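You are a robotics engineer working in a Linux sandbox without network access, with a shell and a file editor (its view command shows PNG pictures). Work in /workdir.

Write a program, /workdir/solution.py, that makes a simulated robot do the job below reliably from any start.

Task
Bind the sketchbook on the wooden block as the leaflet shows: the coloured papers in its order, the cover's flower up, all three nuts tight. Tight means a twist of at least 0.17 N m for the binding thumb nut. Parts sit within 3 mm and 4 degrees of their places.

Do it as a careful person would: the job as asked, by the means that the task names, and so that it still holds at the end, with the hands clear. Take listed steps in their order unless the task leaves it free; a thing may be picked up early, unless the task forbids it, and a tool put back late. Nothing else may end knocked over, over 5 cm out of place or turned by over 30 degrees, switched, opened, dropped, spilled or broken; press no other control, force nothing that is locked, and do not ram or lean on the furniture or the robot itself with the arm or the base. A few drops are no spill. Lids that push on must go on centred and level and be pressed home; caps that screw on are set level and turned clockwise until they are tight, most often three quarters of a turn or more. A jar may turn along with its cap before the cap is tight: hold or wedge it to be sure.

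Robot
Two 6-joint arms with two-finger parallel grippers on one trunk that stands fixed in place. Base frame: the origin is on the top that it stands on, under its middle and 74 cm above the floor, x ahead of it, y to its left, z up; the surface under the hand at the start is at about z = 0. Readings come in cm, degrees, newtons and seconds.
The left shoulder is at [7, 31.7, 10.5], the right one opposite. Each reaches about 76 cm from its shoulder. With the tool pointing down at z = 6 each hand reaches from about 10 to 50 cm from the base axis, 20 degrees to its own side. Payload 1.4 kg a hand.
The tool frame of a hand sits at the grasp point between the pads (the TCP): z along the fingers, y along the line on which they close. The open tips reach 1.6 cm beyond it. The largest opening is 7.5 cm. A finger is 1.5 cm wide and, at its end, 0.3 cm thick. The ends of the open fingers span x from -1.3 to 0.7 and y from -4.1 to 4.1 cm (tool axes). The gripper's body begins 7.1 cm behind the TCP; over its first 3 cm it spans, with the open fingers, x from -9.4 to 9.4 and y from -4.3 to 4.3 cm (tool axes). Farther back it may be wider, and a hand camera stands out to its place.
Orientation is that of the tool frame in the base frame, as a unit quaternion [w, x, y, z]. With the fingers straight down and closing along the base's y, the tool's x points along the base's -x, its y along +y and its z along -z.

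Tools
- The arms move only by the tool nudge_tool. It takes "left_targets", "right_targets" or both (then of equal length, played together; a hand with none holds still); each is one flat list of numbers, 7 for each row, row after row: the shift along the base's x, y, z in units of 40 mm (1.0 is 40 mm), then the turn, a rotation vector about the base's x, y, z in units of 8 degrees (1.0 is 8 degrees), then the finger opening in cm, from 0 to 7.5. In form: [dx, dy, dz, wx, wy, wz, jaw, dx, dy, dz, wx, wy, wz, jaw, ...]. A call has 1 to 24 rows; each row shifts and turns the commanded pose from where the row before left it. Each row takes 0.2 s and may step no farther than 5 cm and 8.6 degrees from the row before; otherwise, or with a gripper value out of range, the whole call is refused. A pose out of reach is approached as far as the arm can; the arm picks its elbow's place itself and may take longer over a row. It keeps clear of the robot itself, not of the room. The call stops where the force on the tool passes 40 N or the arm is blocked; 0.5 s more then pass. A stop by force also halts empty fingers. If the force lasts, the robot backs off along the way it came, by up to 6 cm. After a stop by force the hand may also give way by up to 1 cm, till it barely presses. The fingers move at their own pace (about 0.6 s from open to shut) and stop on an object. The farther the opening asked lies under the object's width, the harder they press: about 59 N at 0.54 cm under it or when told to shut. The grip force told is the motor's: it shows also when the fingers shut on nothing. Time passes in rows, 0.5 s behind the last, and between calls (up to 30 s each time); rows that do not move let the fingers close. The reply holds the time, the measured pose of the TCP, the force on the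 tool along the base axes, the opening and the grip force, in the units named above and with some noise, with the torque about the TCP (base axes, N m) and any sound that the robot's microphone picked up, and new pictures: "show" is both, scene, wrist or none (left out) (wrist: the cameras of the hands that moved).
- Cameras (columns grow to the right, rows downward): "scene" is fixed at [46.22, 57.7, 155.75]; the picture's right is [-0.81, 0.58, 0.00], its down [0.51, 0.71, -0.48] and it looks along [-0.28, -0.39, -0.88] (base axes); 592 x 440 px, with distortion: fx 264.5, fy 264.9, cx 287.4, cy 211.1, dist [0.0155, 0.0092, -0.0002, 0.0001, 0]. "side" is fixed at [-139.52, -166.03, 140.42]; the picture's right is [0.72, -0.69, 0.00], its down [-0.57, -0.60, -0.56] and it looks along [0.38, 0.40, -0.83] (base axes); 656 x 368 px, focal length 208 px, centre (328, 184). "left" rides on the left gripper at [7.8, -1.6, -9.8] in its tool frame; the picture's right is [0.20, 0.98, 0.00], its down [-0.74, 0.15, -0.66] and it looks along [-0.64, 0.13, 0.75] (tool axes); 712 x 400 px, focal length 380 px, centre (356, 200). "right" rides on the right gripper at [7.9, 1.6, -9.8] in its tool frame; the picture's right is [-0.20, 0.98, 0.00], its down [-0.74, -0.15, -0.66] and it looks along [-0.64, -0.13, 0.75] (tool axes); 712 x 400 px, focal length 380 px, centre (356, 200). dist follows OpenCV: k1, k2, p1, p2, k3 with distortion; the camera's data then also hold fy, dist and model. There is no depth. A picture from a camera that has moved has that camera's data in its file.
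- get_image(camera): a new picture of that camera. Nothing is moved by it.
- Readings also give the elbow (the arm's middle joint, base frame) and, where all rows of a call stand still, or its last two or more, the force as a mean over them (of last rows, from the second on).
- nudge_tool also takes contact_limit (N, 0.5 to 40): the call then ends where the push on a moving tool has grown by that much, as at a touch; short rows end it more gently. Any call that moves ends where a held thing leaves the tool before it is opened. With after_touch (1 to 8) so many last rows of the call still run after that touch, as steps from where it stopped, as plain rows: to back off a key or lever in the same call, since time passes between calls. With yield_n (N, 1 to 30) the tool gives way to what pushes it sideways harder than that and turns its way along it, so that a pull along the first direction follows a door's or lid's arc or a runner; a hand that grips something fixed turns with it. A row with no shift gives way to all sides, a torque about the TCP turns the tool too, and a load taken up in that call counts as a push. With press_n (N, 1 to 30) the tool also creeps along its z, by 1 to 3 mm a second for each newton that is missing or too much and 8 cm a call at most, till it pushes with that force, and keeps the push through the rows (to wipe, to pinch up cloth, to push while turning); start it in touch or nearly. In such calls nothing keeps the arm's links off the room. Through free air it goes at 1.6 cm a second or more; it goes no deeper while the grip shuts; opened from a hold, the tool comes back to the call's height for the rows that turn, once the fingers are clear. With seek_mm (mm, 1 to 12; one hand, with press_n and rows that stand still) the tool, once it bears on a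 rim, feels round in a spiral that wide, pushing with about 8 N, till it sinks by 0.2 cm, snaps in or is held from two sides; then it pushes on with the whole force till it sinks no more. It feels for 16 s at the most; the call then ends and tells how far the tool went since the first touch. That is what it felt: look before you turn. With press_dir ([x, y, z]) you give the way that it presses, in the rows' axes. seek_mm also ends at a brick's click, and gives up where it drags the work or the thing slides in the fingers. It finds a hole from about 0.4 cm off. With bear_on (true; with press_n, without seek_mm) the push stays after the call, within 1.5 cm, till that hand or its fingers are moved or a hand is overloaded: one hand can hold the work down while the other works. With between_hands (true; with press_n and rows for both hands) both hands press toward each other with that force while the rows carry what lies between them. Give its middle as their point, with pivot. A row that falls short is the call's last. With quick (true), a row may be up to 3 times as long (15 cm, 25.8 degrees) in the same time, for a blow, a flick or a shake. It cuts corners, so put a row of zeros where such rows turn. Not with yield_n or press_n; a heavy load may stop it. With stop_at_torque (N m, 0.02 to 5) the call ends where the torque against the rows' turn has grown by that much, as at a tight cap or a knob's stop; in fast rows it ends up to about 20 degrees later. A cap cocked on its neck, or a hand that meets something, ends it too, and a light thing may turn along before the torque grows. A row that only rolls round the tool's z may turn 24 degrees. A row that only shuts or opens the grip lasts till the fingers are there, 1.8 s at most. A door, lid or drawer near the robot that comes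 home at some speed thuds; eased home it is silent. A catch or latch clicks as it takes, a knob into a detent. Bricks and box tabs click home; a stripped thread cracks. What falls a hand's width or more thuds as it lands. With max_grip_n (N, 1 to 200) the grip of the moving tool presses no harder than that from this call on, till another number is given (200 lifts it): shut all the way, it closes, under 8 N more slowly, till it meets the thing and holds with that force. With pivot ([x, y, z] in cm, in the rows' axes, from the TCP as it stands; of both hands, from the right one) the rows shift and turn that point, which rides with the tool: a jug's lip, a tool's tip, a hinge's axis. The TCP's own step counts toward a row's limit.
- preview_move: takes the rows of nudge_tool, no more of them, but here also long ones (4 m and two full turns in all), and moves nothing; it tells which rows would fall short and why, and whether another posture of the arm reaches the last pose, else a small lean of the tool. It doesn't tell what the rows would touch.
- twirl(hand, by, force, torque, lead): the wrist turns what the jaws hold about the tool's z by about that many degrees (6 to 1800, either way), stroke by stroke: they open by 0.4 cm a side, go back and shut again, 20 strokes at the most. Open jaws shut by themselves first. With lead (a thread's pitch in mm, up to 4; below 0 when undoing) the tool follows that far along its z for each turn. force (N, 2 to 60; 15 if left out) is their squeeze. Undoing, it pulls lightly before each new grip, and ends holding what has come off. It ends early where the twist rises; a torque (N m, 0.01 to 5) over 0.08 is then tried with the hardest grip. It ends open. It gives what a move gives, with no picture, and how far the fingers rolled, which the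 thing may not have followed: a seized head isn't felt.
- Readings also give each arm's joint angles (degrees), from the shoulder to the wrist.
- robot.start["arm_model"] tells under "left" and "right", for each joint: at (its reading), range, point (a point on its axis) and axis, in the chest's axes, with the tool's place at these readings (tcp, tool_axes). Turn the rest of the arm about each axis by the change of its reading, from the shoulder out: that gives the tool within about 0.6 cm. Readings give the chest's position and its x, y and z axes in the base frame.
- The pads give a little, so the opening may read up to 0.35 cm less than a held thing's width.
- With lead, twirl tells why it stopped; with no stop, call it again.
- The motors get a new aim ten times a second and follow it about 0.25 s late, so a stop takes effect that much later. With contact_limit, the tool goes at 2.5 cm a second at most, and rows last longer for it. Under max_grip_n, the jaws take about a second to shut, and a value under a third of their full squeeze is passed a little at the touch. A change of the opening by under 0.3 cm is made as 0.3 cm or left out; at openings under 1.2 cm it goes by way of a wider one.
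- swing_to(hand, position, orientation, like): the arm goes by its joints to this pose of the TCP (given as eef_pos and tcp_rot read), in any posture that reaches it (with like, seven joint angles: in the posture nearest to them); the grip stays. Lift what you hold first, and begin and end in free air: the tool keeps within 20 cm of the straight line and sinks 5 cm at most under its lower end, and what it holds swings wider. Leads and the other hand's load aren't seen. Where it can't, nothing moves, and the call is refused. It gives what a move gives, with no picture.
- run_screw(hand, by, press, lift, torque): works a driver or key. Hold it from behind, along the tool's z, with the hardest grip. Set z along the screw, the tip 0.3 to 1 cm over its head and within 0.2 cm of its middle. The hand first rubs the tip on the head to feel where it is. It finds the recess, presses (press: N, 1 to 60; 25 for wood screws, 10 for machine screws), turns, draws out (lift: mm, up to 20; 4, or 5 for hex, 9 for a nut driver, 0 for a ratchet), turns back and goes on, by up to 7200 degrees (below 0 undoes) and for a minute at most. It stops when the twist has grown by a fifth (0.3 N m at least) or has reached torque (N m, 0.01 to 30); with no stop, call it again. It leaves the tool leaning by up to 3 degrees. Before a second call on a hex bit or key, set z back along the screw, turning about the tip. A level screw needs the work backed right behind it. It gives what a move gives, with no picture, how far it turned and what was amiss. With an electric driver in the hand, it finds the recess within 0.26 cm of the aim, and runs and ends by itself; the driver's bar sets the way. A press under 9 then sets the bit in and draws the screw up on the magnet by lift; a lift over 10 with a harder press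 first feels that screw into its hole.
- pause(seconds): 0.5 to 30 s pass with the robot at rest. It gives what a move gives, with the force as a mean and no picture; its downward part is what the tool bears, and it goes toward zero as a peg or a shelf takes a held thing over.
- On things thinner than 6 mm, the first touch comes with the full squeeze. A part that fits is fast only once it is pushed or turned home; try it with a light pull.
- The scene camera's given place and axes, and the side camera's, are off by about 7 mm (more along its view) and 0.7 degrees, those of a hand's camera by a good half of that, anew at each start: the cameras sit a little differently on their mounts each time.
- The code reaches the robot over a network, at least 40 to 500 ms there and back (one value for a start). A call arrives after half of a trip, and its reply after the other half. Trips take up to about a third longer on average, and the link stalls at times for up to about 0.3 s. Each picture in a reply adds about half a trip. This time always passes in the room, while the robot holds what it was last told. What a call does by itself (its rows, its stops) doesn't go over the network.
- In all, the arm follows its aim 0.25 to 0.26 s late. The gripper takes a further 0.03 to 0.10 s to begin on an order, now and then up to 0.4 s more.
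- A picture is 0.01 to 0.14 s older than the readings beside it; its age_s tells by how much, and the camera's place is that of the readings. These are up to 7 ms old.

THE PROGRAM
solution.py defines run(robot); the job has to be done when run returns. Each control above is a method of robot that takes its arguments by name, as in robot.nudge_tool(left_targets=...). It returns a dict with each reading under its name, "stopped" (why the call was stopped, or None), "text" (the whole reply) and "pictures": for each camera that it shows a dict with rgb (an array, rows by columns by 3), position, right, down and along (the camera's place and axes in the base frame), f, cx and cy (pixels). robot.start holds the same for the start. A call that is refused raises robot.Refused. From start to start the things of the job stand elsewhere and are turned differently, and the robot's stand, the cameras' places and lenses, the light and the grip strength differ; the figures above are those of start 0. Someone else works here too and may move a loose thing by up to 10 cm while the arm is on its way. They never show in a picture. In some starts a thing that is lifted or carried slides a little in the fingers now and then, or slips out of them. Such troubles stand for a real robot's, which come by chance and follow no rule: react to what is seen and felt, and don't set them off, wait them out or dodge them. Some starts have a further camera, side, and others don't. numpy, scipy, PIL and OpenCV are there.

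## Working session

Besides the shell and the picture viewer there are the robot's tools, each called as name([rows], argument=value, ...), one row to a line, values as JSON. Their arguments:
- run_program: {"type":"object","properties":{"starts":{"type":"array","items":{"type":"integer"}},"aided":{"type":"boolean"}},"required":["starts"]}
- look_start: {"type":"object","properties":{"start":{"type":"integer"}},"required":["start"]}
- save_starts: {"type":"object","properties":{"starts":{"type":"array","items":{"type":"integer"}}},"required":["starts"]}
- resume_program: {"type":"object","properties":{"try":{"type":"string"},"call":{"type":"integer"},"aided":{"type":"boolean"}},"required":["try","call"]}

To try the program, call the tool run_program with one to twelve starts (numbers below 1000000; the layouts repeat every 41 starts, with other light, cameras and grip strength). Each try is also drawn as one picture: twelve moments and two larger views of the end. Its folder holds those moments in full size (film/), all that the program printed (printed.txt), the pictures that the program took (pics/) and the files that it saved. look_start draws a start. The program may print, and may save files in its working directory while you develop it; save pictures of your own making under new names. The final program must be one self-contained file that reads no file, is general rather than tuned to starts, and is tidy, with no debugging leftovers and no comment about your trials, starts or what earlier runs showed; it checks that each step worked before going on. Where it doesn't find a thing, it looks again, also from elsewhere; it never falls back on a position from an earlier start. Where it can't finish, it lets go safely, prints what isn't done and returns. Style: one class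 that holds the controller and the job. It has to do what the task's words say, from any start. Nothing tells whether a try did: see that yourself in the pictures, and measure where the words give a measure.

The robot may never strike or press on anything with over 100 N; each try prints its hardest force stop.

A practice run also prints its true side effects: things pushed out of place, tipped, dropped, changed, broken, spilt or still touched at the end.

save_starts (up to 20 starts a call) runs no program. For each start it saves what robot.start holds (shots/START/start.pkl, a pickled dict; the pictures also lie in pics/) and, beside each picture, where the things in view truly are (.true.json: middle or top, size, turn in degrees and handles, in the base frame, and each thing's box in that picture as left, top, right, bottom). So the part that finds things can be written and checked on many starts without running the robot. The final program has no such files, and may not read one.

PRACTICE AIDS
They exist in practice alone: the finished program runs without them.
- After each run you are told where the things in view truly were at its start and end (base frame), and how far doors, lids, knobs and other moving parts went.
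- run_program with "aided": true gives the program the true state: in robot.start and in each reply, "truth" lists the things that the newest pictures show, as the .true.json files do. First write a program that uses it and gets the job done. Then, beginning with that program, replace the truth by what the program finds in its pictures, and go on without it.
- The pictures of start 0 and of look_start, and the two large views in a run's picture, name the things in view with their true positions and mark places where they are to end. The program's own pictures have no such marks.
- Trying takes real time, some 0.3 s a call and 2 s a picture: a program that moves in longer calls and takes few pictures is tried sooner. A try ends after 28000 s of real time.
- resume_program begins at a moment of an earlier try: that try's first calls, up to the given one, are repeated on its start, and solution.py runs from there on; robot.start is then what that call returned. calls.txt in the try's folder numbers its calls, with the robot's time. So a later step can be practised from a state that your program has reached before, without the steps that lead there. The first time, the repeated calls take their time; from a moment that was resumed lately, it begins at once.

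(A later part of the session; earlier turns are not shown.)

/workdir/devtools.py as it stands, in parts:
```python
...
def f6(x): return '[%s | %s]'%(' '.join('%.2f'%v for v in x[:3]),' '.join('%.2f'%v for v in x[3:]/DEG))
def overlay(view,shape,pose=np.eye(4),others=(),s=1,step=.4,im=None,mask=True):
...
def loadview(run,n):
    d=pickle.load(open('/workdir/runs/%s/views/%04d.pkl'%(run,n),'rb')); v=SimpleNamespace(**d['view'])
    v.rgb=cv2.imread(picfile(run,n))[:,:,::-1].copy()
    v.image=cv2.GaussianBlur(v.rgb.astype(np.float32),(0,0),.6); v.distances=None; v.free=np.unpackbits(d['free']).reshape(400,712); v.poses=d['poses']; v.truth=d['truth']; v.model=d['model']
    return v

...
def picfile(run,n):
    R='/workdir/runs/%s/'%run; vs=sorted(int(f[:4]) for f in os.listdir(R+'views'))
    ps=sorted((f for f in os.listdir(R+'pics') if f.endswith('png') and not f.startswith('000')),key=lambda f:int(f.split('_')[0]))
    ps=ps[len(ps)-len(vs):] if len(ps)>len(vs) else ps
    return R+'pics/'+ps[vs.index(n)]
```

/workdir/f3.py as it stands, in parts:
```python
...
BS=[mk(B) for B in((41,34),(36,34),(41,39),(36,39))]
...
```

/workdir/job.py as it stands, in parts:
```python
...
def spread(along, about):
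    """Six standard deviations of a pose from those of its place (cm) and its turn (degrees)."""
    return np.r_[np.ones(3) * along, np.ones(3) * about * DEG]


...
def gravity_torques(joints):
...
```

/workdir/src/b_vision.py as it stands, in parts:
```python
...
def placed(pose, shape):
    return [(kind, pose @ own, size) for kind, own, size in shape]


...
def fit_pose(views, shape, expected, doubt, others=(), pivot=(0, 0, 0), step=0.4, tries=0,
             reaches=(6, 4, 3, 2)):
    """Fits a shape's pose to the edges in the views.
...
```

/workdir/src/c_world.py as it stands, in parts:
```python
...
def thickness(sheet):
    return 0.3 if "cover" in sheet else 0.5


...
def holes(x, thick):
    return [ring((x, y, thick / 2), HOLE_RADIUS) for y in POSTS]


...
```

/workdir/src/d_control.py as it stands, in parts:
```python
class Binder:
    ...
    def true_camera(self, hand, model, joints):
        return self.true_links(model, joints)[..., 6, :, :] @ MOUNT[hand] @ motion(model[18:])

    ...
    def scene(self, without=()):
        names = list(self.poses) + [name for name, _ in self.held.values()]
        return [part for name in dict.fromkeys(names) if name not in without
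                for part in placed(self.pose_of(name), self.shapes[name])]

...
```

```bash
cd /workdir && cat src/e_job.py devrun.py solution.py
```

```text
    def hold_at(self, hand, goal):
        """The TCP's pose that puts what the hand holds at the goal."""
        return goal @ inverse(self.held[hand][1])

    def note_held(self, hand, pose):
        self.held[hand] = (self.held[hand][0], inverse(self.tool(hand)) @ pose)

    def take(self, hand, name):
        self.held[hand] = (name, inverse(self.tool(hand)) @ self.pose_of(name))
        self.poses.pop(name, None)

    def let_go(self, hand, opening, lands=None):
        name = self.held[hand][0]
        self.poses[name] = self.pose_of(name) if lands is None else lands
        del self.held[hand]
        self.jaws(hand, opening)

    # Getting to know the table.

    def survey(self):
        """Finds the board and calibrates both arms on it."""
        self.step(LEFT, np.array([0, 0, 4.0, 0, 0, 0]))
        views = []
        for posture in SURVEY[LEFT]:
            self.swing(LEFT, posture)
            views.append(self.look(LEFT))
        if len(self.sightings[LEFT]) < 4:
            raise self.Failed("the board was not found")
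        self.swing(LEFT, PARKED[LEFT])
        base = motion(self.model[LEFT][:6])
        self.prior[RIGHT][:2] = carry(base, np.subtract(FOOT[RIGHT], FOOT[LEFT]))[:2]
        self.prior[RIGHT][5] = self.model[LEFT][5]
        self.doubt[RIGHT][:2] = 2.5
        self.model[RIGHT] = self.prior[RIGHT].copy()
        self.covariance[RIGHT] = np.diag(self.doubt[RIGHT] ** 2)
        self.step(RIGHT, np.array([-2.0, 0, 3.0, 0, 0, 0]))
        for posture in SURVEY[RIGHT]:
            self.swing(RIGHT, posture)
            self.look(RIGHT)
        if len(self.sightings[RIGHT]) < 3:
            raise self.Failed("the right camera did not find the board")
        self.travel(RIGHT, shift(-6, 0, 19) @ turn(y=15) @ RIGHT_GRASP)
        self.look(RIGHT)
        self.swing(RIGHT, PARKED[RIGHT])
        return views

    # Picking things up from above with the left hand.

    def choose_grasp(self, name, grasps, opening, goals):
        """The best of the (cost, grasp) pairs that can both fetch the thing and put it at the goals."""
        pose, best = self.poses[name], (-99, None, None)
        for cost, flip, grasp in sorted(grasps, key=lambda option: option[0]):
            if -cost < best[0]:
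                break
            there = pose @ turn(z=flip) @ grasp
            tools = [there, there @ shift(0, 0, -2.5), there @ shift(0, 0, -APPROACH), shift(0, 0, 4) @ there]
            joints = np.array([self.solve(LEFT, tool) for tool in tools + [goal @ grasp for goal in goals]])
            room = joint_room(joints).min()
            if room > 2:
                free = self.clearance(LEFT, joints[:4], opening, without=[name, "board"]).min()
                score = min(room - 8, 0) / 4 + 4 * min(free - 0.6, 0) - cost
                if free > 0 and score > best[0]:
                    best = score, flip, grasp
        if best[2] is None:
            raise self.Failed("there is no way to grasp the " + name)
        self.poses[name] = pose @ turn(z=best[1])
        return best[2]

    def fetch(self, name, grasps, opening, goals, width, **grip):
        """Grasps a thing that lies somewhere; looks again on the way, as it may have been moved."""
        for _ in range(5):
            if name not in self.poses:
                self.find(name)
            grasp = self.choose_grasp(name, grasps, opening, goals)
            self.jaws(LEFT, opening)
            self.travel(LEFT, self.poses[name] @ grasp @ shift(0, 0, -APPROACH))
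            for back in (2.2, 0):
                fit = self.sight([self.look(LEFT)], name, spread((0.3, 0.3, 0.1), (1, 1, 2)), tries=1500)
                if fit.share < 0.6 or fit.matched < 12:
                    del self.poses[name]
                    break
                self.poses[name] = fit.pose
                self.line(LEFT, fit.pose @ grasp @ shift(0, 0, -back), pace=0.8, within=0.07)
            else:
                if width - 0.4 < self.jaws(LEFT, 0, **grip) < width + 0.3:
                    self.take(LEFT, name)
                    if self.step(LEFT, np.array([0, 0, 4.0, 0, 0, 0]), pace=0.8):
                        return
                self.held.pop(LEFT, None)
                self.poses.pop(name, None)
                self.jaws(LEFT, opening)
            self.step(LEFT, np.r_[-2.5 * self.tool(LEFT)[:3, 2], 0, 0, 0])
        raise self.Failed("the %s could not be picked up" % name)

    def align(self, hand, goal, watch, within, rounds=7):
        """Brings what the hand holds to the goal; watch gives the pose at which it is seen."""
        for attempt in range(rounds + 1):
            pose = watch()
            self.note_held(hand, pose)
            rest = gap(pose, goal)
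            off = np.abs(rest[:2]).max() + PITCH * abs(rest[5])
            if off < within and abs(rest[2]) < 0.15 or attempt == rounds:
                return off
            way = self.way_to(hand, self.hold_at(hand, goal))
            self.step(hand, way * (1 if norm(rest[:3]) > 0.3 else 0.7), pace=0.6)

    def watch_held(self, doubt):
        fit = self.sight([self.look(LEFT)], self.held[LEFT][0], doubt, tries=1500)
        if fit.share < 0.5:
            raise self.Failed("the %s is not in the hand" % self.held[LEFT][0])
        return fit.pose

    # The post bar.

    def seat_bar(self):
        grasps = [(abs(yaw) / 40 + abs(lean - 5) / 20, flip, shift(0, 0, 3.4) @ turn(z=yaw) @ DOWN @ turn(y=-lean))
                  for flip in (0, 180) for yaw in range(-60, 61, 20) for lean in (-15, -5, 5, 15, 25, 35)]
        self.fetch("bar", grasps, 2.6, [SEAT, shift(0, 0, 3) @ SEAT], 0.6)
        self.travel(LEFT, self.hold_at(LEFT, shift(0, 0, 3) @ SEAT), pace=2.5)
        self.align(LEFT, shift(0, 0, 1.5) @ SEAT, lambda: self.watch_held(spread(0.3, 2)), 0.15)
        self.align(LEFT, shift(0, 0, 0.65) @ SEAT, lambda: self.watch_held(spread(0.1, 0.5)), 0.06)
        self.step(LEFT, np.array([0, 0, -0.9, 0, 0, 0]), pace=0.15)
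        self.note_held(LEFT, self.watch_held(spread(0.2, 1)))
        self.let_go(LEFT, 2.6, SEAT)
        self.step(LEFT, np.r_[-4 * self.tool(LEFT)[:3, 2], 0, 0, 0])
        self.poses["bar"] = self.sight([self.look(LEFT)], "bar", spread(0.2, 1)).pose

    # The covers and papers.

    def draw_sheet(self, name):
        """The left hand lifts a sheet out of the rack by its inner top corner."""
        self.jaws(LEFT, SHEET_OPENING)
        self.travel(LEFT, self.poses[name] @ LEFT_GRASP @ shift(0, 0, -APPROACH))
        fit = self.sight([self.look(LEFT)], name, spread((0.02, 0.05, 0.15), (0.3, 1.5, 0.1)))
        self.poses[name] = fit.pose
        self.line(LEFT, fit.pose @ LEFT_GRASP, pace=1)
        self.jaws(LEFT, 0)
        self.take(LEFT, name)
        foot = carry(fit.pose, [SHEET_WIDTH / 2, 0, 0])
        for up, lean in ((3.8, 2), (6, 11), (10, 18), (15.5, 30)):
            goal = shift(0, 0, up) @ shift(*foot) @ turn(y=-lean) @ shift(*-foot) @ fit.pose
            self.line(LEFT, self.hold_at(LEFT, goal), pace=1.2, corrections=0)

    def pass_sheet(self, name):
        """The right hand takes the sheet over by the edge that will overhang the block."""
        self.travel(LEFT, self.hold_at(LEFT, HANDOVER), pace=2.5)
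        self.jaws(RIGHT, SHEET_OPENING)
        self.travel(RIGHT, self.pose_of(name) @ SHEET_VIEW, within=1)
        fit = self.sight([self.snap(RIGHT)], name, spread(0.6, 3), tries=3000)
        self.note_held(LEFT, fit.pose)
        self.travel(RIGHT, fit.pose @ RIGHT_GRASP @ shift(0, 0, -5))
        self.line(RIGHT, fit.pose @ RIGHT_GRASP, pace=1, within=0.2)
        self.jaws(RIGHT, 0)
        self.take(RIGHT, name)
        del self.held[LEFT]
        self.jaws(LEFT, SHEET_OPENING)
        self.step(LEFT, np.r_[-4.5 * self.tool(LEFT)[:3, 2], 0, 0, 0])

    def watch_sheet(self, name, doubt):
        shape = self.shapes[name] + holes(SHEET_HOLES, thickness(name))
        fit = self.sight([self.snap(LEFT)], name, doubt, shape, tries=3000)
        if fit.share < 0.5:
            raise self.Failed("the %s is not in the hand" % name)
        return fit.pose

    def thread_sheet(self, name, stack):
        """The right hand slips the sheet over the posts while the left camera watches from above."""
        self.travel(LEFT, WATCH @ inverse(MOUNT[LEFT]))
        self.jaws(LEFT, WIDEST)
        view = self.look(LEFT)
        bar = self.poses["bar"] = self.sight([view], "bar", spread((0.08, 0.08, 0.02), (0.1, 1.5, 0.3))).pose
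        thick, tips = thickness(name), carry(bar, [0, 0, POST_TOP])
        drop = np.clip(tips[2] - 1 - thick - stack, 0.2, 1.2)
        tilt = np.arcsin((1.55 - drop) / (SHEET_WIDTH / 2 + SHEET_HOLES)) / DEG

        def over(height):
            on_post = carry(bar, [0, 0, min(height, tips[2]) - bar[2, 3]])
            return (shift(on_post[0], on_post[1], height + thick / 2) @ turn(z=heading(bar)) @ turn(y=tilt)
                    @ shift(-SHEET_HOLES, 0, 0))

        self.travel(RIGHT, self.hold_at(RIGHT, over(tips[2] + 3)), pace=2.5)
        self.align(RIGHT, over(tips[2] + 1.2), lambda: self.watch_sheet(name, spread(0.6, 3)), 0.3)
        self.align(RIGHT, over(tips[2] + 0.35), lambda: self.watch_sheet(name, spread(0.15, 0.7)), 0.07)
        for height in np.linspace(tips[2] - 0.8, stack + drop, int((tips[2] - 0.8 - stack - drop) / 1.2) + 2):
            self.line(RIGHT, self.hold_at(RIGHT, over(height)), pace=0.3, corrections=0)
            self.note_held(RIGHT, self.watch_sheet(name, spread(0.15, 0.7)))
        lies = shift(bar[0, 3], bar[1, 3], stack + thick / 2) @ turn(z=heading(bar)) @ shift(-SHEET_HOLES, 0, 0)
        self.let_go(RIGHT, thick + 0.7, lies)
        self.step(RIGHT, np.r_[-5.5 * self.tool(RIGHT)[:3, 2], 0, 0, 0], pace=0.6)
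        self.poses[name] = self.watch_sheet(name, spread((0.1, 0.1, 0.2), (0.5, 1.5, 0.5)))
        self.swing(RIGHT, PARKED[RIGHT])

    def lay_sheet(self, name):
        stack = BLOCK_TOP + sum(thickness(below) for below in ORDER[:ORDER.index(name)])
        self.draw_sheet(name)
        self.pass_sheet(name)
        self.thread_sheet(name, stack)

    # The spine strip.

    def watch_posts(self):
        self.jaws(LEFT, WIDEST)
        self.travel(LEFT, WATCH @ inverse(MOUNT[LEFT]))
        view = self.look(LEFT)
        self.poses["bar"] = self.sight([view], "bar", spread((0.08, 0.08, 0.02), (0.1, 0.7, 0.3))).pose
        return view

    def lay_strip(self):
        bar = self.poses["bar"]
        tips = carry(bar, [0, 0, POST_TOP])
        lies = shift(tips[0], tips[1], STACK_TOP + STRIP_THICK / 2) @ turn(z=heading(bar))
        grasps = [(abs(lean + 10) / 20, flip, shift(0, -1.3 * side, -0.15) @ turn(z=-90 * side) @ DOWN @ turn(y=lean)
                   @ shift(0, 0, -FINGERTIP)) for flip in (0, 180) for side in (-1, 1) for lean in (-20, -10, 0, 10)]
        self.fetch("strip", grasps, 3.8, [lies, shift(0, 0, 3.5) @ lies], 2.2)
        self.travel(LEFT, self.hold_at(LEFT, shift(0, 0, 3.5) @ lies), pace=2.5)
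        clear = tips[2] - STACK_TOP
        self.align(LEFT, shift(0, 0, clear + 1) @ lies, lambda: self.watch_held(spread(0.3, 2)), 0.2)
        self.align(LEFT, shift(0, 0, clear + 0.3) @ lies, lambda: self.watch_held(spread(0.1, 0.5)), 0.07)
        self.line(LEFT, self.hold_at(LEFT, shift(0, 0, 0.15) @ lies), pace=0.2, corrections=0)
        self.watch_held(spread(0.1, 0.5))
        self.let_go(LEFT, 3.2, lies)
        self.step(LEFT, np.r_[-4 * self.tool(LEFT)[:3, 2], 0, 0, 0])
        view = self.watch_posts()
        self.poses["strip"] = self.sight([view], "strip", spread(0.1, 0.5)).pose

    # The nuts.

    def start_nut(self, name, post):
        self.shapes[name] = NUT
        tip = carry(self.poses["bar"], [0, post, POST_TOP])
        on_tip = shift(*tip) @ shift(0, 0, NUT_HEIGHT / 2)
        grasps = [(abs(flip) / 400 + abs(lean) / 5, flip, shift(0, 0, -0.45) @ DOWN @ turn(y=lean) @ shift(0, 0, -FINGERTIP))
                  for flip in range(-180, 180, 15) for lean in (-20, -10, 0, 10, 20)]
        self.fetch(name, grasps, 4.5, [], 2.4)
        self.travel(LEFT, self.hold_at(LEFT, shift(0, 0, 2.5) @ on_tip @ turn(z=NUT_TURN)) , pace=2.5)


def run(robot):
    Binder(robot).work()
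import sys,pickle,time,os,traceback
from devtools import *
class Proxy:
    def __init__(s,robot,n=0):
        s.r=robot; s.start=robot.start; s.Refused=robot.Refused; s.n=n; s.truth={}; s.f=open('dev.log','w'); s.upd(robot.start); s.t=0
    def upd(s,r):
        if r.get('truth'): s.last=r['truth']
    def log(s,*a): print('%3d'%s.n,*a,file=s.f,flush=True)
    def __getattr__(s,k):
        fn=getattr(s.r,k)
        def call(**kw):
            try: r=fn(**kw)
            except Exception as e: s.log('REFUSED',k,e); raise
            s.n+=1; s.upd(r); s.t=r.get('t',s.t)
            extra=[l for l in r.get('text','').split('\n') if l and not l.startswith(('t:','left','right','chest','head'))] if k!='get_image' else []
            if r.get('stopped') or extra: s.log('  !!',k,r.get('stopped'),extra)
            return r
        return call
class Dev(Binder):
    def log(s,*a): s.robot.log(*a)
    def tr(s,name):
        key={'bar':'post bar','strip':'spine strip','block':'binding block'}.get(name,'binding thumb nut' if 'nut' in name else name+' block' if 'paper' in name else name)
        return [t for t in getattr(s.robot,'last',[]) if t['name']==key]
    def B(s):
        if not hasattr(s,'_B'): t=s.tr('block')[0]['centre']; s._B=np.array([t[0],t[1],0])
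        return s._B
    def trs(s,name):
        try: return ' truth '+' '.join('%s y%.0f t%.0f'%(np.array(t['centre'])-s.B(),t['yaw'],t['tilt']) for t in s.tr(name)) if s.tr(name) else ''
        except Exception: return ''
    def snap(s,hand):
        v=super().snap(hand); v.n=s.robot.n; s.keep(v); return v
    def keep(s,v):
        os.makedirs('views',exist_ok=True)
        pickle.dump(dict(view={k:x for k,x in vars(v).items() if k not in('image','distances','rgb','free')},poses={n:s.pose_of(n) for n in list(s.poses)+[h[0] for h in s.held.values()]},model=s.model[v.hand],truth=getattr(s.robot,'last',None),free=np.packbits(v.free)),open('views/%04d.pkl'%v.n,'wb'))
    def locate(s,v):
        c=v.camera; f=super().locate(v); s.log('locate',v.hand,'%.2f %d'%(f.share,f.matched),'' if v.located else 'NO',f6(gap(c,v.camera))); s.keep(v); return f
    def sight(s,views,name,doubt,shape=None,expected=None,**kw):
        e=s.pose_of(name) if expected is None else expected; f=super().sight(views,name,doubt,shape,expected,**kw); v=views[-1]
        s.log('sight',name,'%.2f %d'%(f.share,f.matched),'at',f6(gap(np.eye(4),f.pose)),'d',f6(gap(e,f.pose))+s.trs(name)); s.keep(v)
        os.makedirs('ov',exist_ok=True); im=overlay(v,shape or s.shapes[name],f.pose,s.scene([name]),s=2,step=.3); cv2.imwrite('ov/%04d_%s.jpg'%(v.n,name.replace(' ','_')),im); return f
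    def stat(s,h): return 'F%s T%s w%.2f'%(np.round(s.state[h+'_contact_force'],0),np.array(s.state[h+'_ft_torque']),s.state[h+'_width'])
    def line(s,h,pose,*a,**k):
        s.inl=1; r=super().line(h,pose,*a,**k); s.inl=0; s.log(' line',h,pose[:3,3],'err',f6(gap(pose,s.tool(h))),s.stat(h),'room %.0f'%joint_room(s.joints(h))); return r
    def step(s,h,c,*a,**k):
        t=s.tool(h); r=super().step(h,c,*a,**k)
        if not getattr(s,'inl',0): s.log(' step',h,f6(c),'went',f6(gap(t,s.tool(h))),s.stat(h))
        return r
    def route(s,h,g,*a,**k):
        t=time.time(); r=super().route(h,g,*a,**k); s.log(' route',h,len(r)-2,'vias to',g.round(),'%.1fs'%(time.time()-t)); return r
    def jaws(s,h,o,**k):
        r=super().jaws(h,o,**k); s.log(' jaws',h,o,s.stat(h),'g',s.state[h+'_gripper_force']); return r
    def mark(s,tag):
        s.log('MARK',tag,'t',s.robot.t); print('mark',tag,s.robot.n)
        pickle.dump({k:v for k,v in vars(s).items() if k!='robot'},open('state_%d.pkl'%s.robot.n,'wb'))
    @classmethod
    def resume(c,robot,run,n):
        s=c.__new__(c); s.__dict__.update(pickle.load(open('/workdir/runs/%s/state_%d.pkl'%(run,n),'rb'))); s.robot=Proxy(robot,n)
        if 'left_eef_pos' in robot.start: s.state=robot.start
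        return s
import sys; sys.path.insert(0,'/workdir')
from devrun import *
class A(Dev):
    def find(s,name):
        t=s.known[name]; s.poses[name]=shift(*(np.array(t['centre'])-s.B()-[0,0,2.2]))@turn(z=t['yaw']-90)
    def locate(s,v):
        f=super().locate(v)
        for t in s.tr('bar'): s.known={'bar':t}
        if s.tr('block'): s.B()
        return f
def run(robot):
    s=A(Proxy(robot))
    try:
        s.survey(); s.mark('survey')
        s.seat_bar(); s.mark('bar')
        for n in ORDER: s.lay_sheet(n); s.mark(n)
        s.watch_posts(); s.lay_strip(); s.mark('strip')
    except Exception: traceback.print_exc(limit=-2,file=sys.stdout)
```

```bash
cd /workdir && cat devtools.py f3.py f4.py; for s in 2 4 10; do echo "=== $s"; wc -l runs/009_start$s/dev.log; tail -n 32 runs/009_start$s/dev.log | cut -c1-210; done
```

```text
import job, numpy as np, cv2
from job import *
np.set_printoptions(precision=2,suppress=True,linewidth=170)
def f6(x): return '[%s | %s]'%(' '.join('%.2f'%v for v in x[:3]),' '.join('%.2f'%v for v in x[3:]/DEG))
def overlay(view,shape,pose=np.eye(4),others=(),s=1,step=.4,im=None,mask=True):
    if im is None:
        im=(255*(view.rgb[:,:,::-1]/255.)**.75).astype(np.uint8)
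        if mask: im[view.free==0]=im[view.free==0]*[1,.75,.75]+[0,0,0]
        im=cv2.resize(im,None,fx=s,fy=s,interpolation=cv2.INTER_CUBIC)
    P,D=seen_edges(view,shape,pose,list(others),step)
    if len(P):
        u,n,_=edge_geometry(view,pose,P,D,np.zeros(3)); o,w=nearby_edges(view,u,n,2); g=((np.abs(o)<1)&(w>.2)).any(1)
        for p,k in zip(u,g): cv2.circle(im,(int((p[0]+.5)*s),int((p[1]+.5)*s)),1 if s>1 else 1,(0,255,0) if k else (0,0,255),-1)
    return im
class Fake:
    def __init__(s,start): s.start=start; s.pic=None
    def get_image(s,camera): return {'pictures':{camera:s.pic}}
import pickle,glob
def loadview(run,n):
    d=pickle.load(open('/workdir/runs/%s/views/%04d.pkl'%(run,n),'rb')); v=SimpleNamespace(**d['view'])
    v.rgb=cv2.imread(picfile(run,n))[:,:,::-1].copy()
    v.image=cv2.GaussianBlur(v.rgb.astype(np.float32),(0,0),.6); v.distances=None; v.free=np.unpackbits(d['free']).reshape(400,712); v.poses=d['poses']; v.truth=d['truth']; v.model=d['model']
    return v

import os
def picfile(run,n):
    R='/workdir/runs/%s/'%run; vs=sorted(int(f[:4]) for f in os.listdir(R+'views'))
    ps=sorted((f for f in os.listdir(R+'pics') if f.endswith('png') and not f.startswith('000')),key=lambda f:int(f.split('_')[0]))
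    ps=ps[len(ps)-len(vs):] if len(ps)>len(vs) else ps
    return R+'pics/'+ps[vs.index(n)]
import pickle,itertools
from devtools import *
st=pickle.load(open('shots/0/start.pkl','rb'))
def mk(B):
    b=Binder(Fake(st)); 
    for h in FOOT: b.model[h][:3]=np.array(FOOT[h])-[B[0],B[1],0]; b.model[h][12:18]=0
    return b
BS=[mk(B) for B in((41,34),(36,34),(41,39),(36,39))]
def G(x,y,a,flip=False): return shift(x,y,0)@turn(z=a)@axes((0,1,0),(0,0,1),(1,0,0))@turn(z=180*flip)
def hb(h,M,op): B=hand_balls(h,op); return carry(M,B[:,:3]),B[:,3]
def sep(a,b): return (norm(a[0][:,None]-b[0],axis=2)-a[1][:,None]-b[1]).min()
if __name__=='__main__':
  for b in BS: b.poses['bar']=SEAT
  print('left picks')
  for gx,gy,a in((-4.1,4.5,-30),(-4.3,5.8,-30),(-4.3,5.8,-37),(-4.3,5.8,-45),(-4.6,6.2,-40)):
    out=[]
    for b in BS:
        r=[];c=[]
        for n in SLOTS:
            M=b.poses[n]@G(gx,gy,a); q=b.solve(LEFT,M); r.append(joint_room(q)); c.append(b.clearance(LEFT,q[None],2.4,without=[n])[0] if r[-1]>-90 else -9)
        out.append('%.0f/%.1f'%(min(r),min(c)))
    print((gx,gy,a),out)
  print('right places')
  for flip in(0,1):
   for gy,a in itertools.product((-3,-4.5,-5.8),(15,25,35)):
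    out=[]; g=G(-5.0,gy,a,flip)
    for b in BS:
        r=[];c=[]
        for z,tilt in((6.6,6),(8,6),(12,6),(12,0)):
            M=shift(2.7,0,z)@turn(y=tilt)@shift(-4.8,0,0)@g; q=b.solve(RIGHT,M); r.append(joint_room(q)); c.append(b.clearance(RIGHT,q[None],.8,without=['block'])[0] if r[-1]>-90 else -9)
        out.append('%.0f/%.1f'%(min(r),min(c)))
    print(flip,gy,a,out,q.round(),'hands',['%.1f'%sep(hb(RIGHT,g,2.5),hb(LEFT,G(*l),2.)) for l in((-4.1,4.5,-30),(-4.3,5.8,-30),(-4.3,5.8,-37),(-4.3,5.8,-45))])
from f3 import *
def setq(b,h,q):
    M=shift(*FOOT[h])@link_frames(q)[6]; x,y,z,w=Rotation.from_matrix(M[:3,:3]).as_quat(); b.state=dict(b.state); b.state[h+'_eef_pos']=M[:3,3]; b.state[h+'_tcp_rot']=[w,x,y,z]
def who(b,h,q,op,without=(),load=None):
    o=RIGHT if h==LEFT else LEFT; c,r=b.balls(h,q[None],op,load); c=c[0]; best=[]
    for n in list(b.poses)+['keep']:
        if n in without: continue
        d=distances(KEEP_OUT if n=='keep' else placed(b.poses[n],b.shapes[n]),c)-r; best.append((d.min().round(1),n,int(d.argmin())))
    c2,r2=b.balls(o,b.joints(o)[None],b.opening[o],None); d=norm(c[:,None]-c2[0],axis=2)-r[:,None]-r2; i=np.unravel_index(d.argmin(),d.shape); best.append((d.min().round(1),'arm%d'%i[1],int(i[0])))
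    return ' '.join('%s:%.1f(%d)'%(n,d,i) for d,n,i in sorted(best)[:4])
if __name__=='__main__':
  for b in BS:
    b.poses['bar']=SEAT
    # watch pose search
    res=[]
    for cx,cy,cz in itertools.product((0,2,4),(0,2),(33,)):
      for a in range(0,360,10):
        cam=shift(cx,cy,cz)@turn(z=a)@turn(x=180); M=cam@inverse(MOUNT[LEFT]); q=b.solve(LEFT,M)
        if joint_room(q)>5: res.append((cx,cy,a,int(joint_room(q))))
    print([r for r in res if r[1]==0])
  for gy,a in((-3,25),(-4.5,20),(-4.5,25),(-4.5,35),(-5.8,15)):
    print(gy,a)
    for b in BS[:2]:
        setq(b,LEFT,[45,0,82,85,-40,-90])
        for z,tilt in((6.3,5),(12,5)):
            M=shift(2.7,0,z)@turn(y=tilt)@shift(-4.8,0,0)@G(-5,gy,a); q=b.solve(RIGHT,M); print('  ',z,who(b,RIGHT,q,.8))
=== 2
150 runs/009_start2/dev.log
117 sight back cover 0.97 177 at [-2.16 -0.02 7.32 | -0.44 1.89 0.16] d [-0.01 0.01 -0.02 | -0.34 -0.11 0.08] truth [-2.1  0.   7.3] y90 t178
118  jaws right 1.0 F[ 0.  0. -0.] T[-0.05  0.02 -0.03] w1.01 g 0.3
119  step right [-5.08 -2.09 0.19 | 0.00 0.00 0.00] went [-5.05 -2.04 -0.10 | 0.20 0.05 0.22] F[ 1.  3. -2.] T[-0.01 -0.05  0.  ] w0.99
120 sight back cover 1.00 207 at [-2.26 -0.13 6.00 | -0.17 -0.12 -0.07] d [-0.10 -0.08 -0.05 | -0.17 -0.12 -0.29] truth [-2.2 -0.1  6.1] y90 t180
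120  route right 1 vias to [ 25. -25. 120.  15.   0.  90.] 0.1s
121 MARK back cover t 218.1
122  jaws left 2.6 F[-0. -1. -1.] T[0.   0.   0.02] w2.57 g 0.1
122  route left 0 vias to [ 23.  20.  75.  67.  32. -64.] 0.0s
124 locate left 0.81 505  [0.02 -0.01 0.01 | -0.00 -0.11 0.15]
124 sight white paper 0.96 226 at [0.79 25.49 6.80 | 127.12 0.02 -127.43] d [-0.01 -0.01 0.00 | 0.00 0.14 0.01] truth [ 0.8 25.5  6.8] y90 t90
128  line left [ 0.8  19.69 11.1 ] err [0.07 0.02 0.06 | 0.11 -0.41 0.12] F[ 1.  0. -0.] T[ 0.05 -0.03 -0.02] w2.57 room 33
129  jaws left 0 F[2. 1. 3.] T[-0.09  0.01  0.01] w0.42 g 57.6
130  line left [ 0.53 19.65 14.97] err [-0.08 -0.15 -0.38 | -0.11 0.37 0.11] F[2. 1. 1.] T[-0.04  0.03  0.02] w0.42 room 27
131  line left [-1.07 19.65 17.  ] err [-0.14 -0.07 0.03 | -0.40 0.32 -0.03] F[ 2.  0. -0.] T[0.   0.01 0.05] w0.42 room 34
132  line left [-2.29 19.65 20.7 ] err [-0.10 -0.10 -0.06 | -0.08 -0.10 -0.01] F[1. 1. 1.] T[-0.06  0.04  0.02] w0.42 room 36
133  line left [-4.26 19.65 25.35] err [0.02 0.05 0.06 | -0.00 0.38 0.19] F[2. 2. 1.] T[-0.05  0.07  0.02] w0.42 room 38
133  route left 0 vias to [-49. -45. 137.  17.  41.  61.] 0.1s
136  line left [ -8.5  -13.    25.41] err [0.06 -0.01 0.06 | -0.12 -0.13 -0.07] F[-0.  0.  0.] T[ 0.03  0.09 -0.02] w0.42 room 38
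137  jaws right 2.6 F[-1. -0. -0.] T[-0.01 -0.02 -0.01] w2.60 g 0.1
137  route right 0 vias to [34. 33. 54. 22. 56. 81.] 0.0s
139 sight white paper 0.81 211 at [-2.22 -15.98 23.99 | -5.41 19.55 31.80] d [-0.27 0.04 -0.05 | 0.22 0.21 2.24] truth [ -1.9 -16.1  23.9] y-58 t20
139  route right 1 vias to [ 42.  -3. 113.   1.  13.  97.] 0.1s
141  line right [ -6.5  -26.2   27.27] err [-0.05 -0.01 -0.17 | -0.14 -0.12 0.35] F[-0. -0. -1.] T[-0.04 -0.01  0.01] w2.60 room 22
143  line right [ -3.81 -22.29  25.69] err [0.06 0.03 -0.00 | 0.18 -0.06 -0.21] F[ 0.  1. -0.] T[ 0.    0.01 -0.03] w2.60 room 21
144  jaws right 0 F[ 0. -0.  1.] T[ 0.02 -0.04  0.01] w0.42 g 57.6
145  jaws left 2.6 F[-0.  0.  0.] T[0.04 0.02 0.02] w2.62 g 0.1
146  step left [-4.30 0.50 1.22 | 0.00 0.00 0.00] went [-4.20 0.40 1.57 | 0.21 -1.20 -0.40] F[ 0.  0. -2.] T[-0.07 -0.02 -0.05] w2.62
146  route left 2 vias to [ 30.   2.  97.  61. -27. -95.] 0.2s
149  line left [ 1.27  2.82 19.65] err [0.13 -0.12 -0.04 | -0.22 -0.01 -0.48] F[-2. -1. -2.] T[ 0.02 -0.01 -0.03] w2.62 room 23
150  jaws left 7.5 F[-0.  0. -0.] T[0.   0.03 0.04] w7.48 g 0.0
151 locate left 0.78 386  [0.02 0.09 0.05 | -0.01 -0.08 0.05]
151 sight bar 0.60 104 at [2.69 -0.11 5.91 | -0.34 -0.80 0.07] d [0.04 -0.07 -0.00 | 0.02 -1.02 -0.14] truth [2.6 0.  8. ] y90 t0
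=== 4
89 runs/009_start4/dev.log
 55 sight bar 0.94 294 at [2.70 -0.03 6.60 | 0.00 -0.13 -0.07] d [-0.03 0.05 -0.00 | 0.08 -0.14 -0.05] truth [2.8 0.  8.7] y90 t0
 56  step left [0.00 0.00 -0.90 | 0.00 0.00 0.00] went [-0.02 -0.05 -0.70 | 0.01 -0.00 -0.11] F[2. 0. 6.] T[-0.11  0.04  0.01] w0.48
 57 locate left 0.96 196  [0.00 0.02 0.03 | 0.05 -0.02 0.08]
 57 sight bar 0.93 238 at [2.71 -0.05 5.96 | -0.31 -0.54 -0.21] d [0.03 -0.02 0.02 | -0.37 -0.39 -0.10] truth [ 2.7 -0.1  8. ] y90 t0
 58  jaws left 2.6 F[1. 1. 1.] T[ 0.06 -0.01  0.  ] w2.56 g 0.1
 59  step left [-0.36 0.01 3.98 | 0.00 0.00 0.00] went [-0.20 -0.04 3.72 | 0.12 -0.00 -0.11] F[-2. -1. -2.] T[-0.02  0.    0.01] w2.56
 60 locate left 0.87 412  [-0.08 0.01 -0.13 | -0.15 -0.06 -0.13]
 60 sight bar 0.91 285 at [2.71 -0.02 5.94 | -0.39 -0.25 -0.21] d [0.01 -0.02 0.06 | -0.39 -0.25 -0.21] truth [ 2.8 -0.1  8. ] y90 t0
 60 MARK bar t 95.5
 61  jaws left 2.6 F[-1. -0. -2.] T[0.03 0.01 0.01] w2.56 g 0.0
 61  route left 1 vias to [ -2.  -2. 101.  78. -37.  85.] 0.1s
 63 locate left 0.83 582  [0.05 0.10 -0.01 | 0.11 0.08 0.14]
 63 sight back cover 0.93 226 at [-3.17 -25.51 6.80 | -0.03 89.49 0.05] d [0.03 -0.01 -0.00 | 0.01 -0.51 0.05] truth [ -3.2 -25.5   6.8] y90 t90
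 65  line left [ -3.21 -19.72  11.1 ] err [0.04 0.04 -0.03 | -0.20 0.08 -0.18] F[-2. -0. -0.] T[ 0.02 -0.01  0.01] w2.56 room 26
 66  jaws left 0 F[-0. -1. -0.] T[-0.01  0.    0.01] w0.20 g 55.8
 67  line left [ -3.51 -19.66  14.86] err [-0.03 0.03 -0.14 | -0.10 0.07 0.06] F[-0.  0. -1.] T[ 0.02 -0.04  0.01] w0.20 room 19
 68  line left [ -5.1  -19.66  16.88] err [-0.12 -0.04 0.16 | -0.12 0.27 -0.11] F[1. 0. 2.] T[0.02 0.04 0.  ] w0.20 room 23
 69  line left [ -6.3  -19.66  20.56] err [0.01 0.02 -0.06 | 0.08 -0.40 0.08] F[ 2.  1. -0.] T[ 0.02 -0.06 -0.02] w0.20 room 22
 70  line left [ -8.24 -19.66  25.19] err [-0.16 -0.00 -0.07 | 0.28 0.35 0.07] F[1. 0. 1.] T[ 0.02 -0.01 -0.03] w0.20 room 23
 70  route left 0 vias to [-49. -63. 139.  34.  39.  61.] 0.1s
 72  jaws right 2.6 F[-0.  0.  0.] T[-0.01 -0.04  0.02] w2.56 g 0.0
 72  route right 0 vias to [41. 33. 56. 20. 49. 82.] 0.0s
 74 sight back cover 0.97 250 at [-2.28 -15.92 24.17 | -5.31 19.68 29.16] d [-0.35 0.12 0.43 | -0.85 -0.26 -0.04] truth [ -2.1 -15.8  24.1] y119 t160
 74  route right 1 vias to [ 54.  -0. 109.   5.  -2.  98.] 0.1s
 77  line right [ -4.15 -22.14  25.9 ] err [0.01 0.00 -0.00 | 0.16 -0.09 -0.00] F[-1. -2. -0.] T[-0.03  0.02  0.01] w2.56 room 20
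 78  jaws right 0 F[-0. -3.  0.] T[0.01 0.   0.12] w0.20 g 56.2
 79  jaws left 2.6 F[1. 1. 2.] T[ 0.02  0.04 -0.01] w2.60 g 0.0
 80  step left [-4.30 0.53 1.23 | 0.00 0.00 0.00] went [-4.09 0.35 2.05 | -0.44 -2.18 -0.63] F[ 1.  1. -2.] T[-0.07  0.07 -0.05] w2.60
 80  route left 2 vias to [ 44.   2.  96.  70. -32. -79.] 0.2s
 83  jaws left 7.5 F[1. 1. 2.] T[0.03 0.01 0.  ] w7.48 g 0.1
 84 locate left 0.90 495  [-0.02 0.18 0.06 | -0.22 -0.09 0.06]
 84 sight bar 0.93 298 at [2.76 -0.03 5.94 | -0.37 -0.81 -0.10] d [0.06 -0.01 0.00 | 0.02 -0.56 0.11] truth [ 2.8 -0.1  8. ] y90 t0
=== 10
100 runs/009_start10/dev.log
 65 locate left 0.96 183  [0.03 -0.07 0.07 | 0.05 0.03 -0.03]
 65 sight bar 0.93 237 at [2.66 -0.04 5.93 | 0.05 -0.14 0.13] d [0.01 -0.01 -0.01 | 0.02 -0.12 -0.03] truth [ 2.7 -0.1  8. ] y-90 t0
 66  jaws left 2.6 F[0. 0. 0.] T[ 0.01  0.01 -0.02] w2.57 g 0.1
 67  step left [-0.35 -0.01 3.98 | 0.00 0.00 0.00] went [-0.28 0.08 3.75 | -0.01 -0.35 0.23] F[-3. -1. -2.] T[-0.02 -0.03  0.01] w2.57
 68 locate left 0.91 414  [0.01 0.08 -0.07 | -0.06 0.03 -0.00]
 68 sight bar 0.93 290 at [2.68 -0.01 5.89 | 0.00 0.22 0.04] d [-0.02 -0.01 0.01 | 0.00 0.22 0.04] truth [ 2.7 -0.1  8. ] y-90 t0
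 68 MARK bar t 126.7
 69  jaws left 2.6 F[-2. -1. -0.] T[ 0.02 -0.01  0.01] w2.57 g 0.1
 69  route left 1 vias to [ -3.  10.  88.  80. -34.  85.] 0.1s
 71 locate left 0.86 588  [-0.02 0.08 -0.03 | 0.17 0.03 0.04]
 71 sight back cover 0.92 208 at [-3.19 -25.49 6.79 | -0.02 89.90 0.04] d [0.01 0.01 -0.01 | 0.01 -0.10 0.04] truth [ -3.2 -25.5   6.8] y90 t90
 75  line left [ -3.21 -19.69  11.09] err [-0.08 -0.02 0.10 | 0.23 -0.03 0.11] F[ 1. -1. -1.] T[ 0.02  0.01 -0.03] w2.57 room 23
 76  jaws left 0 F[-2.  0.  0.] T[ 0.01  0.   -0.02] w0.22 g 54.7
 77  line left [ -3.64 -19.74  14.97] err [0.05 -0.03 -0.11 | -0.05 0.05 -0.08] F[ 0. -1. -2.] T[ 0.03 -0.03  0.02] w0.22 room 17
 78  line left [ -5.25 -19.74  16.97] err [-0.12 0.03 0.19 | 0.12 0.12 -0.22] F[2. 1. 1.] T[0.01 0.04 0.  ] w0.22 room 22
 79  line left [ -6.46 -19.74  20.65] err [0.06 -0.08 -0.27 | -0.02 0.07 0.20] F[-0.  1. -2.] T[ 0.01 -0.02  0.  ] w0.22 room 24
 80  line left [ -8.42 -19.74  25.25] err [-0.21 0.02 -0.01 | -0.20 0.09 -0.21] F[ 1.  1. -1.] T[0.02 0.07 0.  ] w0.22 room 26
 80  route left 0 vias to [-32. -52. 141.  19.  25.  69.] 0.1s
 82  jaws right 2.6 F[ 0. -0.  0.] T[0.01 0.05 0.02] w2.57 g 0.1
 82  route right 0 vias to [38. 50. 25. 32. 54. 80.] 0.1s
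 84 sight back cover 0.98 229 at [-2.07 -16.02 21.52 | -5.92 22.78 29.78] d [-0.30 -0.11 -2.34 | -2.24 2.46 0.00] truth [ -1.7 -16.   23.9] y120 t160
 84  route right 1 vias to [ 48.   7. 104.   4.   7.  95.] 0.1s
 86  line right [ -6.52 -25.99  25.31] err [0.03 0.05 0.03 | 0.13 -0.06 -0.03] F[-0.  0. -0.] T[-0.04 -0.02  0.  ] w2.57 room 23
 88  line right [ -3.78 -22.23  23.48] err [-0.05 -0.07 -0.15 | -0.42 0.45 0.02] F[-2. -3. -0.] T[0.01 0.03 0.03] w2.57 room 23
 89  jaws right 0 F[0. 0. 1.] T[0.   0.05 0.01] w0.00 g 41.7
 90   !! nudge_tool None ['heard: thud']
 90  jaws left 2.6 F[0. 0. 1.] T[0.01 0.02 0.  ] w2.62 g 0.0
 91  step left [-4.31 0.43 1.23 | 0.00 0.00 0.00] went [-4.18 0.12 1.38 | 0.35 -0.64 -0.80] F[ 1.  1. -1.] T[ 0.02  0.01 -0.08] w2.62
 91  route left 1 vias to [ 36.  10.  88.  67. -28. -87.] 0.2s
 94  jaws left 7.5 F[1. 0. 0.] T[0.02 0.03 0.  ] w7.50 g 0.0
 95 locate left 0.90 567  [0.09 0.08 0.04 | -0.20 0.05 -0.09]
 95 sight bar 0.95 304 at [2.69 -0.02 5.89 | -0.02 0.01 0.12] d [0.00 -0.01 -0.00 | -0.03 -0.22 0.07] truth [ 2.7 -0.1  8. ] y-90 t0
```

View /workdir/runs/009_start10/ov/0084_back_cover.jpg

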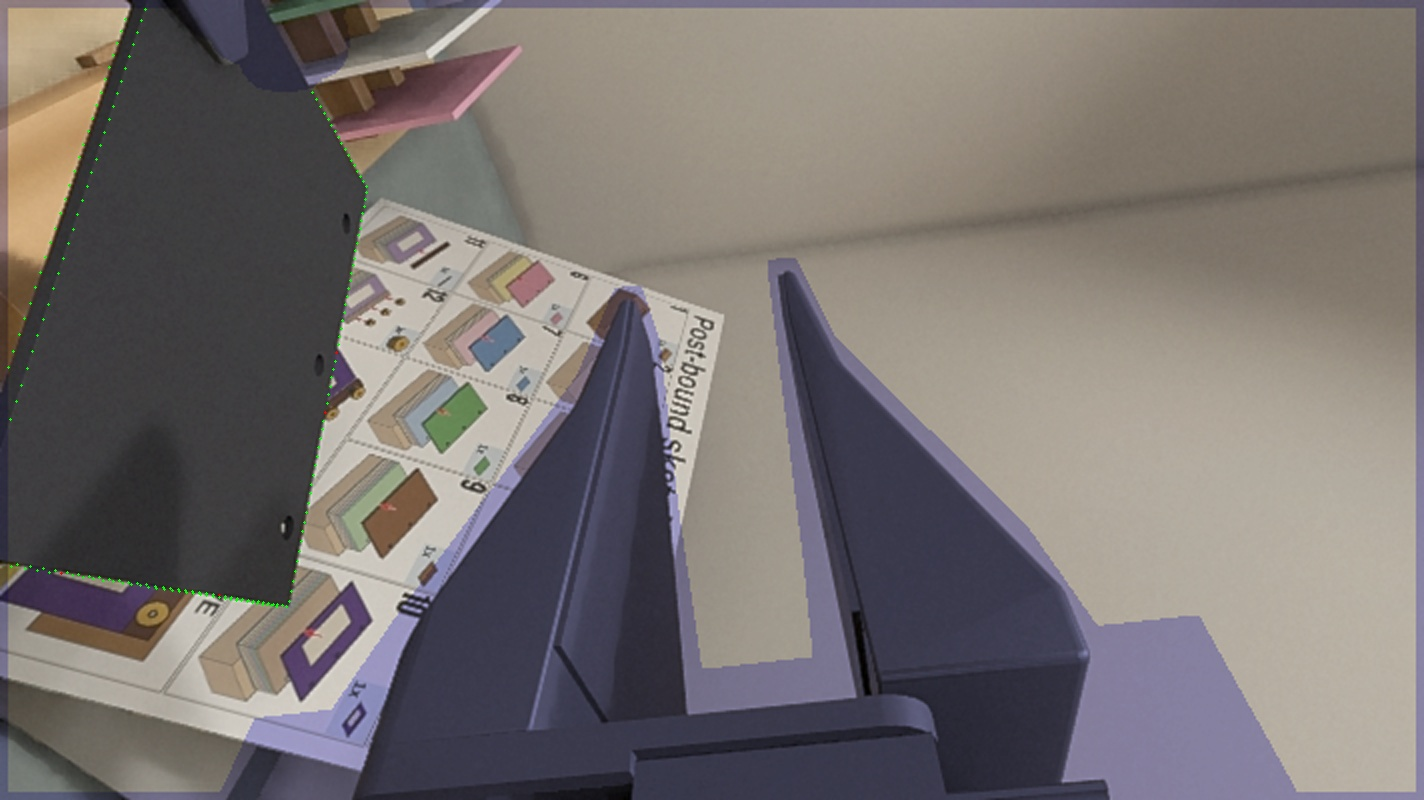

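```bash
cd /workdir && grep -n "right" runs/009_start10/dev.log | head -30 | cut -c1-200; ls runs/009_start10 runs/009_start10/ov
```

```text
21: 21  step right [-2.00 0.00 3.00 | 0.00 0.00 0.00] went [-1.82 -0.05 2.85 | -0.00 -0.13 -0.11] F[ 2. -0.  0.] T[ 0.   -0.02  0.01] w7.50
22: 21  route right 0 vias to [60. 25. 50. 85. 40. 90.] 0.0s
23: 23 locate right 0.89 714  [-2.26 0.83 -0.05 | 1.46 -2.08 -2.75]
24: 23  route right 0 vias to [45. 15. 67. 85. 40. 90.] 0.0s
25: 25 locate right 0.98 802  [0.28 0.06 0.25 | 0.07 -0.24 -0.12]
26: 25  route right 0 vias to [60. 20. 62. 70.  0.  0.] 0.1s
27: 27 locate right 0.88 883  [0.06 -0.04 -0.07 | 0.17 -0.12 -0.04]
28: 27  route right 0 vias to [ 70.  20.  62.  85. -40. -90.] 0.1s
29: 29 locate right 0.93 1425  [-0.03 -0.03 -0.01 | -0.04 -0.08 0.11]
30: 29  route right 0 vias to [ 76.  55.  44.  18. -50. 112.] 0.1s
31: 32 locate right 0.88 212  [0.02 -0.25 0.30 | 0.37 0.15 0.35]
32: 32  route right 0 vias to [ 25. -25. 120.  15.   0.  90.] 0.0s
87: 82  jaws right 2.6 F[ 0. -0.  0.] T[0.01 0.05 0.02] w2.57 g 0.1
88: 82  route right 0 vias to [38. 50. 25. 32. 54. 80.] 0.1s
90: 84  route right 1 vias to [ 48.   7. 104.   4.   7.  95.] 0.1s
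91: 86  line right [ -6.52 -25.99  25.31] err [0.03 0.05 0.03 | 0.13 -0.06 -0.03] F[-0.  0. -0.] T[-0.04 -0.02  0.  ] w2.57 room 23
92: 88  line right [ -3.78 -22.23  23.48] err [-0.05 -0.07 -0.15 | -0.42 0.45 0.02] F[-2. -3. -0.] T[0.01 0.03 0.03] w2.57 room 23
93: 89  jaws right 0 F[0. 0. 1.] T[0.   0.05 0.01] w0.00 g 41.7
runs/009_start10:
calls.txt
dev.log
film
film.png
ov
pics
printed.txt
solution.py
state_33.pkl
state_68.pkl
views

runs/009_start10/ov:
0036_bar.jpg
0041_bar.jpg
0050_bar.jpg
0052_bar.jpg
0054_bar.jpg
0056_bar.jpg
0057_bar.jpg
0059_bar.jpg
0061_bar.jpg
0063_bar.jpg
0065_bar.jpg
0068_bar.jpg
0071_back_cover.jpg
0084_back_cover.jpg
0095_bar.jpg
```

```bash
cd /workdir && cat > g1.py <<'E'
from f4 import *
from devrun import Dev
for run,n,st_ in(('009_start10',84,68),('009_start4',74,60),('009_start2',139,121)):
    v=loadview(run,n); print(run,v.joints, v.model[6:18], v.model[18:21])
    import json
    j=json.load(open(picfile(run,n)[:-4]+'.json')); print({k:j[k] for k in j if k in('position','age_s')})
E
python g1.py; sed -n 78,90p runs/009_start10/calls.txt | cut -c1-300
```

```text
009_start10 [37.97 49.6  26.24 31.52 53.5  80.07] [ 0.    0.12 -0.19 -4.26 -0.67  3.33  0.    0.03  0.01  0.56  0.49  0.44] [-0.02  0.21 -0.17]
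{'position': [34.16, 8.23, 38.49], 'age_s': 0.053}
009_start4 [41.38 32.04 56.84 20.35 48.08 82.3 ] [ 0.    0.6  -0.54 -6.88  0.78  1.7   0.   -0.01  0.03  0.62  0.3   0.53] [ 0.18  0.07 -0.15]
{'position': [29.46, 8.42, 38.43], 'age_s': 0.035}
009_start2 [33.95 32.6  53.49 22.59 56.17 81.  ] [ 0.   -0.23 -0.19 -1.98 -0.15 -1.98  0.    0.    0.01  0.39  0.53  0.59] [ 0.06  0.29 -0.65]
{'position': [33.06, 3.33, 39.82], 'age_s': 0.086}
78 143.6 s nudge_tool
79 145.3 s nudge_tool
80 147.2 s nudge_tool
81 150.3 s nudge_tool
82 152.0 s nudge_tool
83 155.6 s nudge_tool
84 155.9 s get_image
85 159.9 s nudge_tool
86 161.2 s nudge_tool
87 163.0 s nudge_tool
88 164.1 s nudge_tool
89 165.6 s nudge_tool
90 167.1 s nudge_tool
```

```bash
cd /workdir && cat > g1.py <<'E'
from f4 import *
from devrun import Dev
b=BS[0]
for run,n,nm in(('009_start10',84,'back cover'),('009_start4',74,'back cover'),('009_start2',139,'white paper')):
    v=loadview(run,n); b.poses=v.poses
    others=b.scene([nm]); sh=b.shapes[nm]+holes(SHEET_HOLES,thickness(nm))+holes(SHEET_HOLES,-thickness(nm))[:0]
    f=fit_pose([v],sh,v.poses[nm],spread(1,4),others,step=.25,tries=10000); print(run,f.share,f6(gap(v.poses[nm],f.pose)), np.sqrt(np.diag(inverse(f.information)))*[1,1,1,57,57,57])
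    g=fit_pose([v],others,np.eye(4),spread(.7,2.5),placed(f.pose,b.shapes[nm]),v.camera[:3,3],.5,20000,(12,8,5,3,2)); c=inverse(g.pose)@v.camera
    print('  board',g.share,g.matched,f6(gap(v.camera,c)), 'sheet',f6(gap(v.poses[nm],inverse(g.pose)@f.pose)))
    print(gravity_torques(v.joints))
for q in SURVEY[RIGHT]: print(gravity_torques(np.array(q,float)))
E
python g1.py
```

```text
009_start10 0.9851301115241635 [-0.31 -0.12 -2.33 | -2.23 2.47 0.02] [0.02 0.   0.01 0.04 0.05 0.04]
  board 0.41532976827094475 233 [-1.07 -0.44 0.98 | 2.40 -1.51 2.16] sheet [-1.49 0.41 -0.54 | 0.12 0.91 2.20]
[ 0.   12.21  5.66  1.14 -0.14 -0.1 ]
009_start4 0.9693877551020408 [-0.35 0.12 0.44 | -0.86 -0.27 -0.03] [0.02 0.   0.01 0.04 0.04 0.03]
  board 0.8656036446469249 380 [0.08 0.04 -0.06 | 0.27 -0.08 -0.29] sheet [-0.18 0.19 0.46 | -0.59 -0.34 -0.32]
[ 0.   10.67  6.11  1.17 -0.15 -0.1 ]
009_start2 0.831081081081081 [-0.27 0.04 -0.05 | 0.20 0.23 2.22] [0.02 0.   0.01 0.04 0.05 0.04]
  board 0.7913486005089059 311 [0.18 -0.25 -0.01 | 0.30 0.15 -0.31] sheet [-0.06 -0.16 -0.01 | 0.50 0.37 1.91]
[ 0.   10.61  5.98  1.11 -0.16 -0.1 ]
[ 0.    8.56  4.93  0.45 -0.39 -0.04]
[ 0.    7.27  5.05  0.29 -0.4  -0.02]
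[ 0.    8.3   5.36  0.61 -0.   -0.  ]
[0.   7.99 5.05 0.29 0.4  0.02]
```

```bash
cd /workdir && cat > g1.py <<'E'
from f4 import *
from devrun import Dev
b=BS[0]
for run,n,nm in(('009_start10',84,'back cover'),):
    v=loadview(run,n); b.poses=v.poses
    others=b.scene([nm]); sh=b.shapes[nm]+holes(SHEET_HOLES,thickness(nm))
    f=fit_pose([v],sh,v.poses[nm],spread(1,4),others,step=.25,tries=10000)
    c0=v.camera.copy(); v.camera=v.poses[nm]@inverse(f.pose)@c0; print(f6(gap(c0,v.camera)))
    g=fit_pose([v],others,np.eye(4),spread(.4,1.5),placed(v.poses[nm],b.shapes[nm]),v.camera[:3,3],.5,20000,(12,8,5,3,2)); c=inverse(g.pose)@v.camera
    print('  board',g.share,g.matched,f6(gap(c0,c)))
    r=least_squares(lambda d:np.r_[gap(b.true_camera(RIGHT,v.model,v.joints+d),c)/spread(.1,.2),d/20],np.zeros(6)); print(r.x,r.cost)
    v.camera=c; cv2.imwrite('m.png',overlay(v,others,s=1))
    print([t for t in v.truth if t['name']==nm])
E
python g1.py; cat runs/009_start10/pics/$(ls runs/009_start10/pics | grep right.json | tail -1)
```

```text
[-0.42 -0.54 1.44 | 2.23 -2.47 -0.02]
  board 0.8891891891891892 329 [-0.48 -0.58 1.41 | 2.35 -2.84 -0.15]
[-0.24 -0.8  -1.76 -1.25  0.01  0.16] 0.006745317379007409
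[{'name': 'back cover', 'centre': [39.3, 23.0, 23.9], 'size': [14.8, 11.8, 0.3], 'yaw': 120.0, 'tilt': 160, 'foot_top_z': [21.7, 26.1]}]
{"position": [34.16, 8.23, 38.49], "right": [0.2649, 0.1842, 0.9465], "down": [0.7575, -0.6471, -0.0861], "along": [0.5966, 0.7399, -0.311], "f": 380.3, "cx": 356.0, "cy": 200.0, "age_s": 0.053}
```

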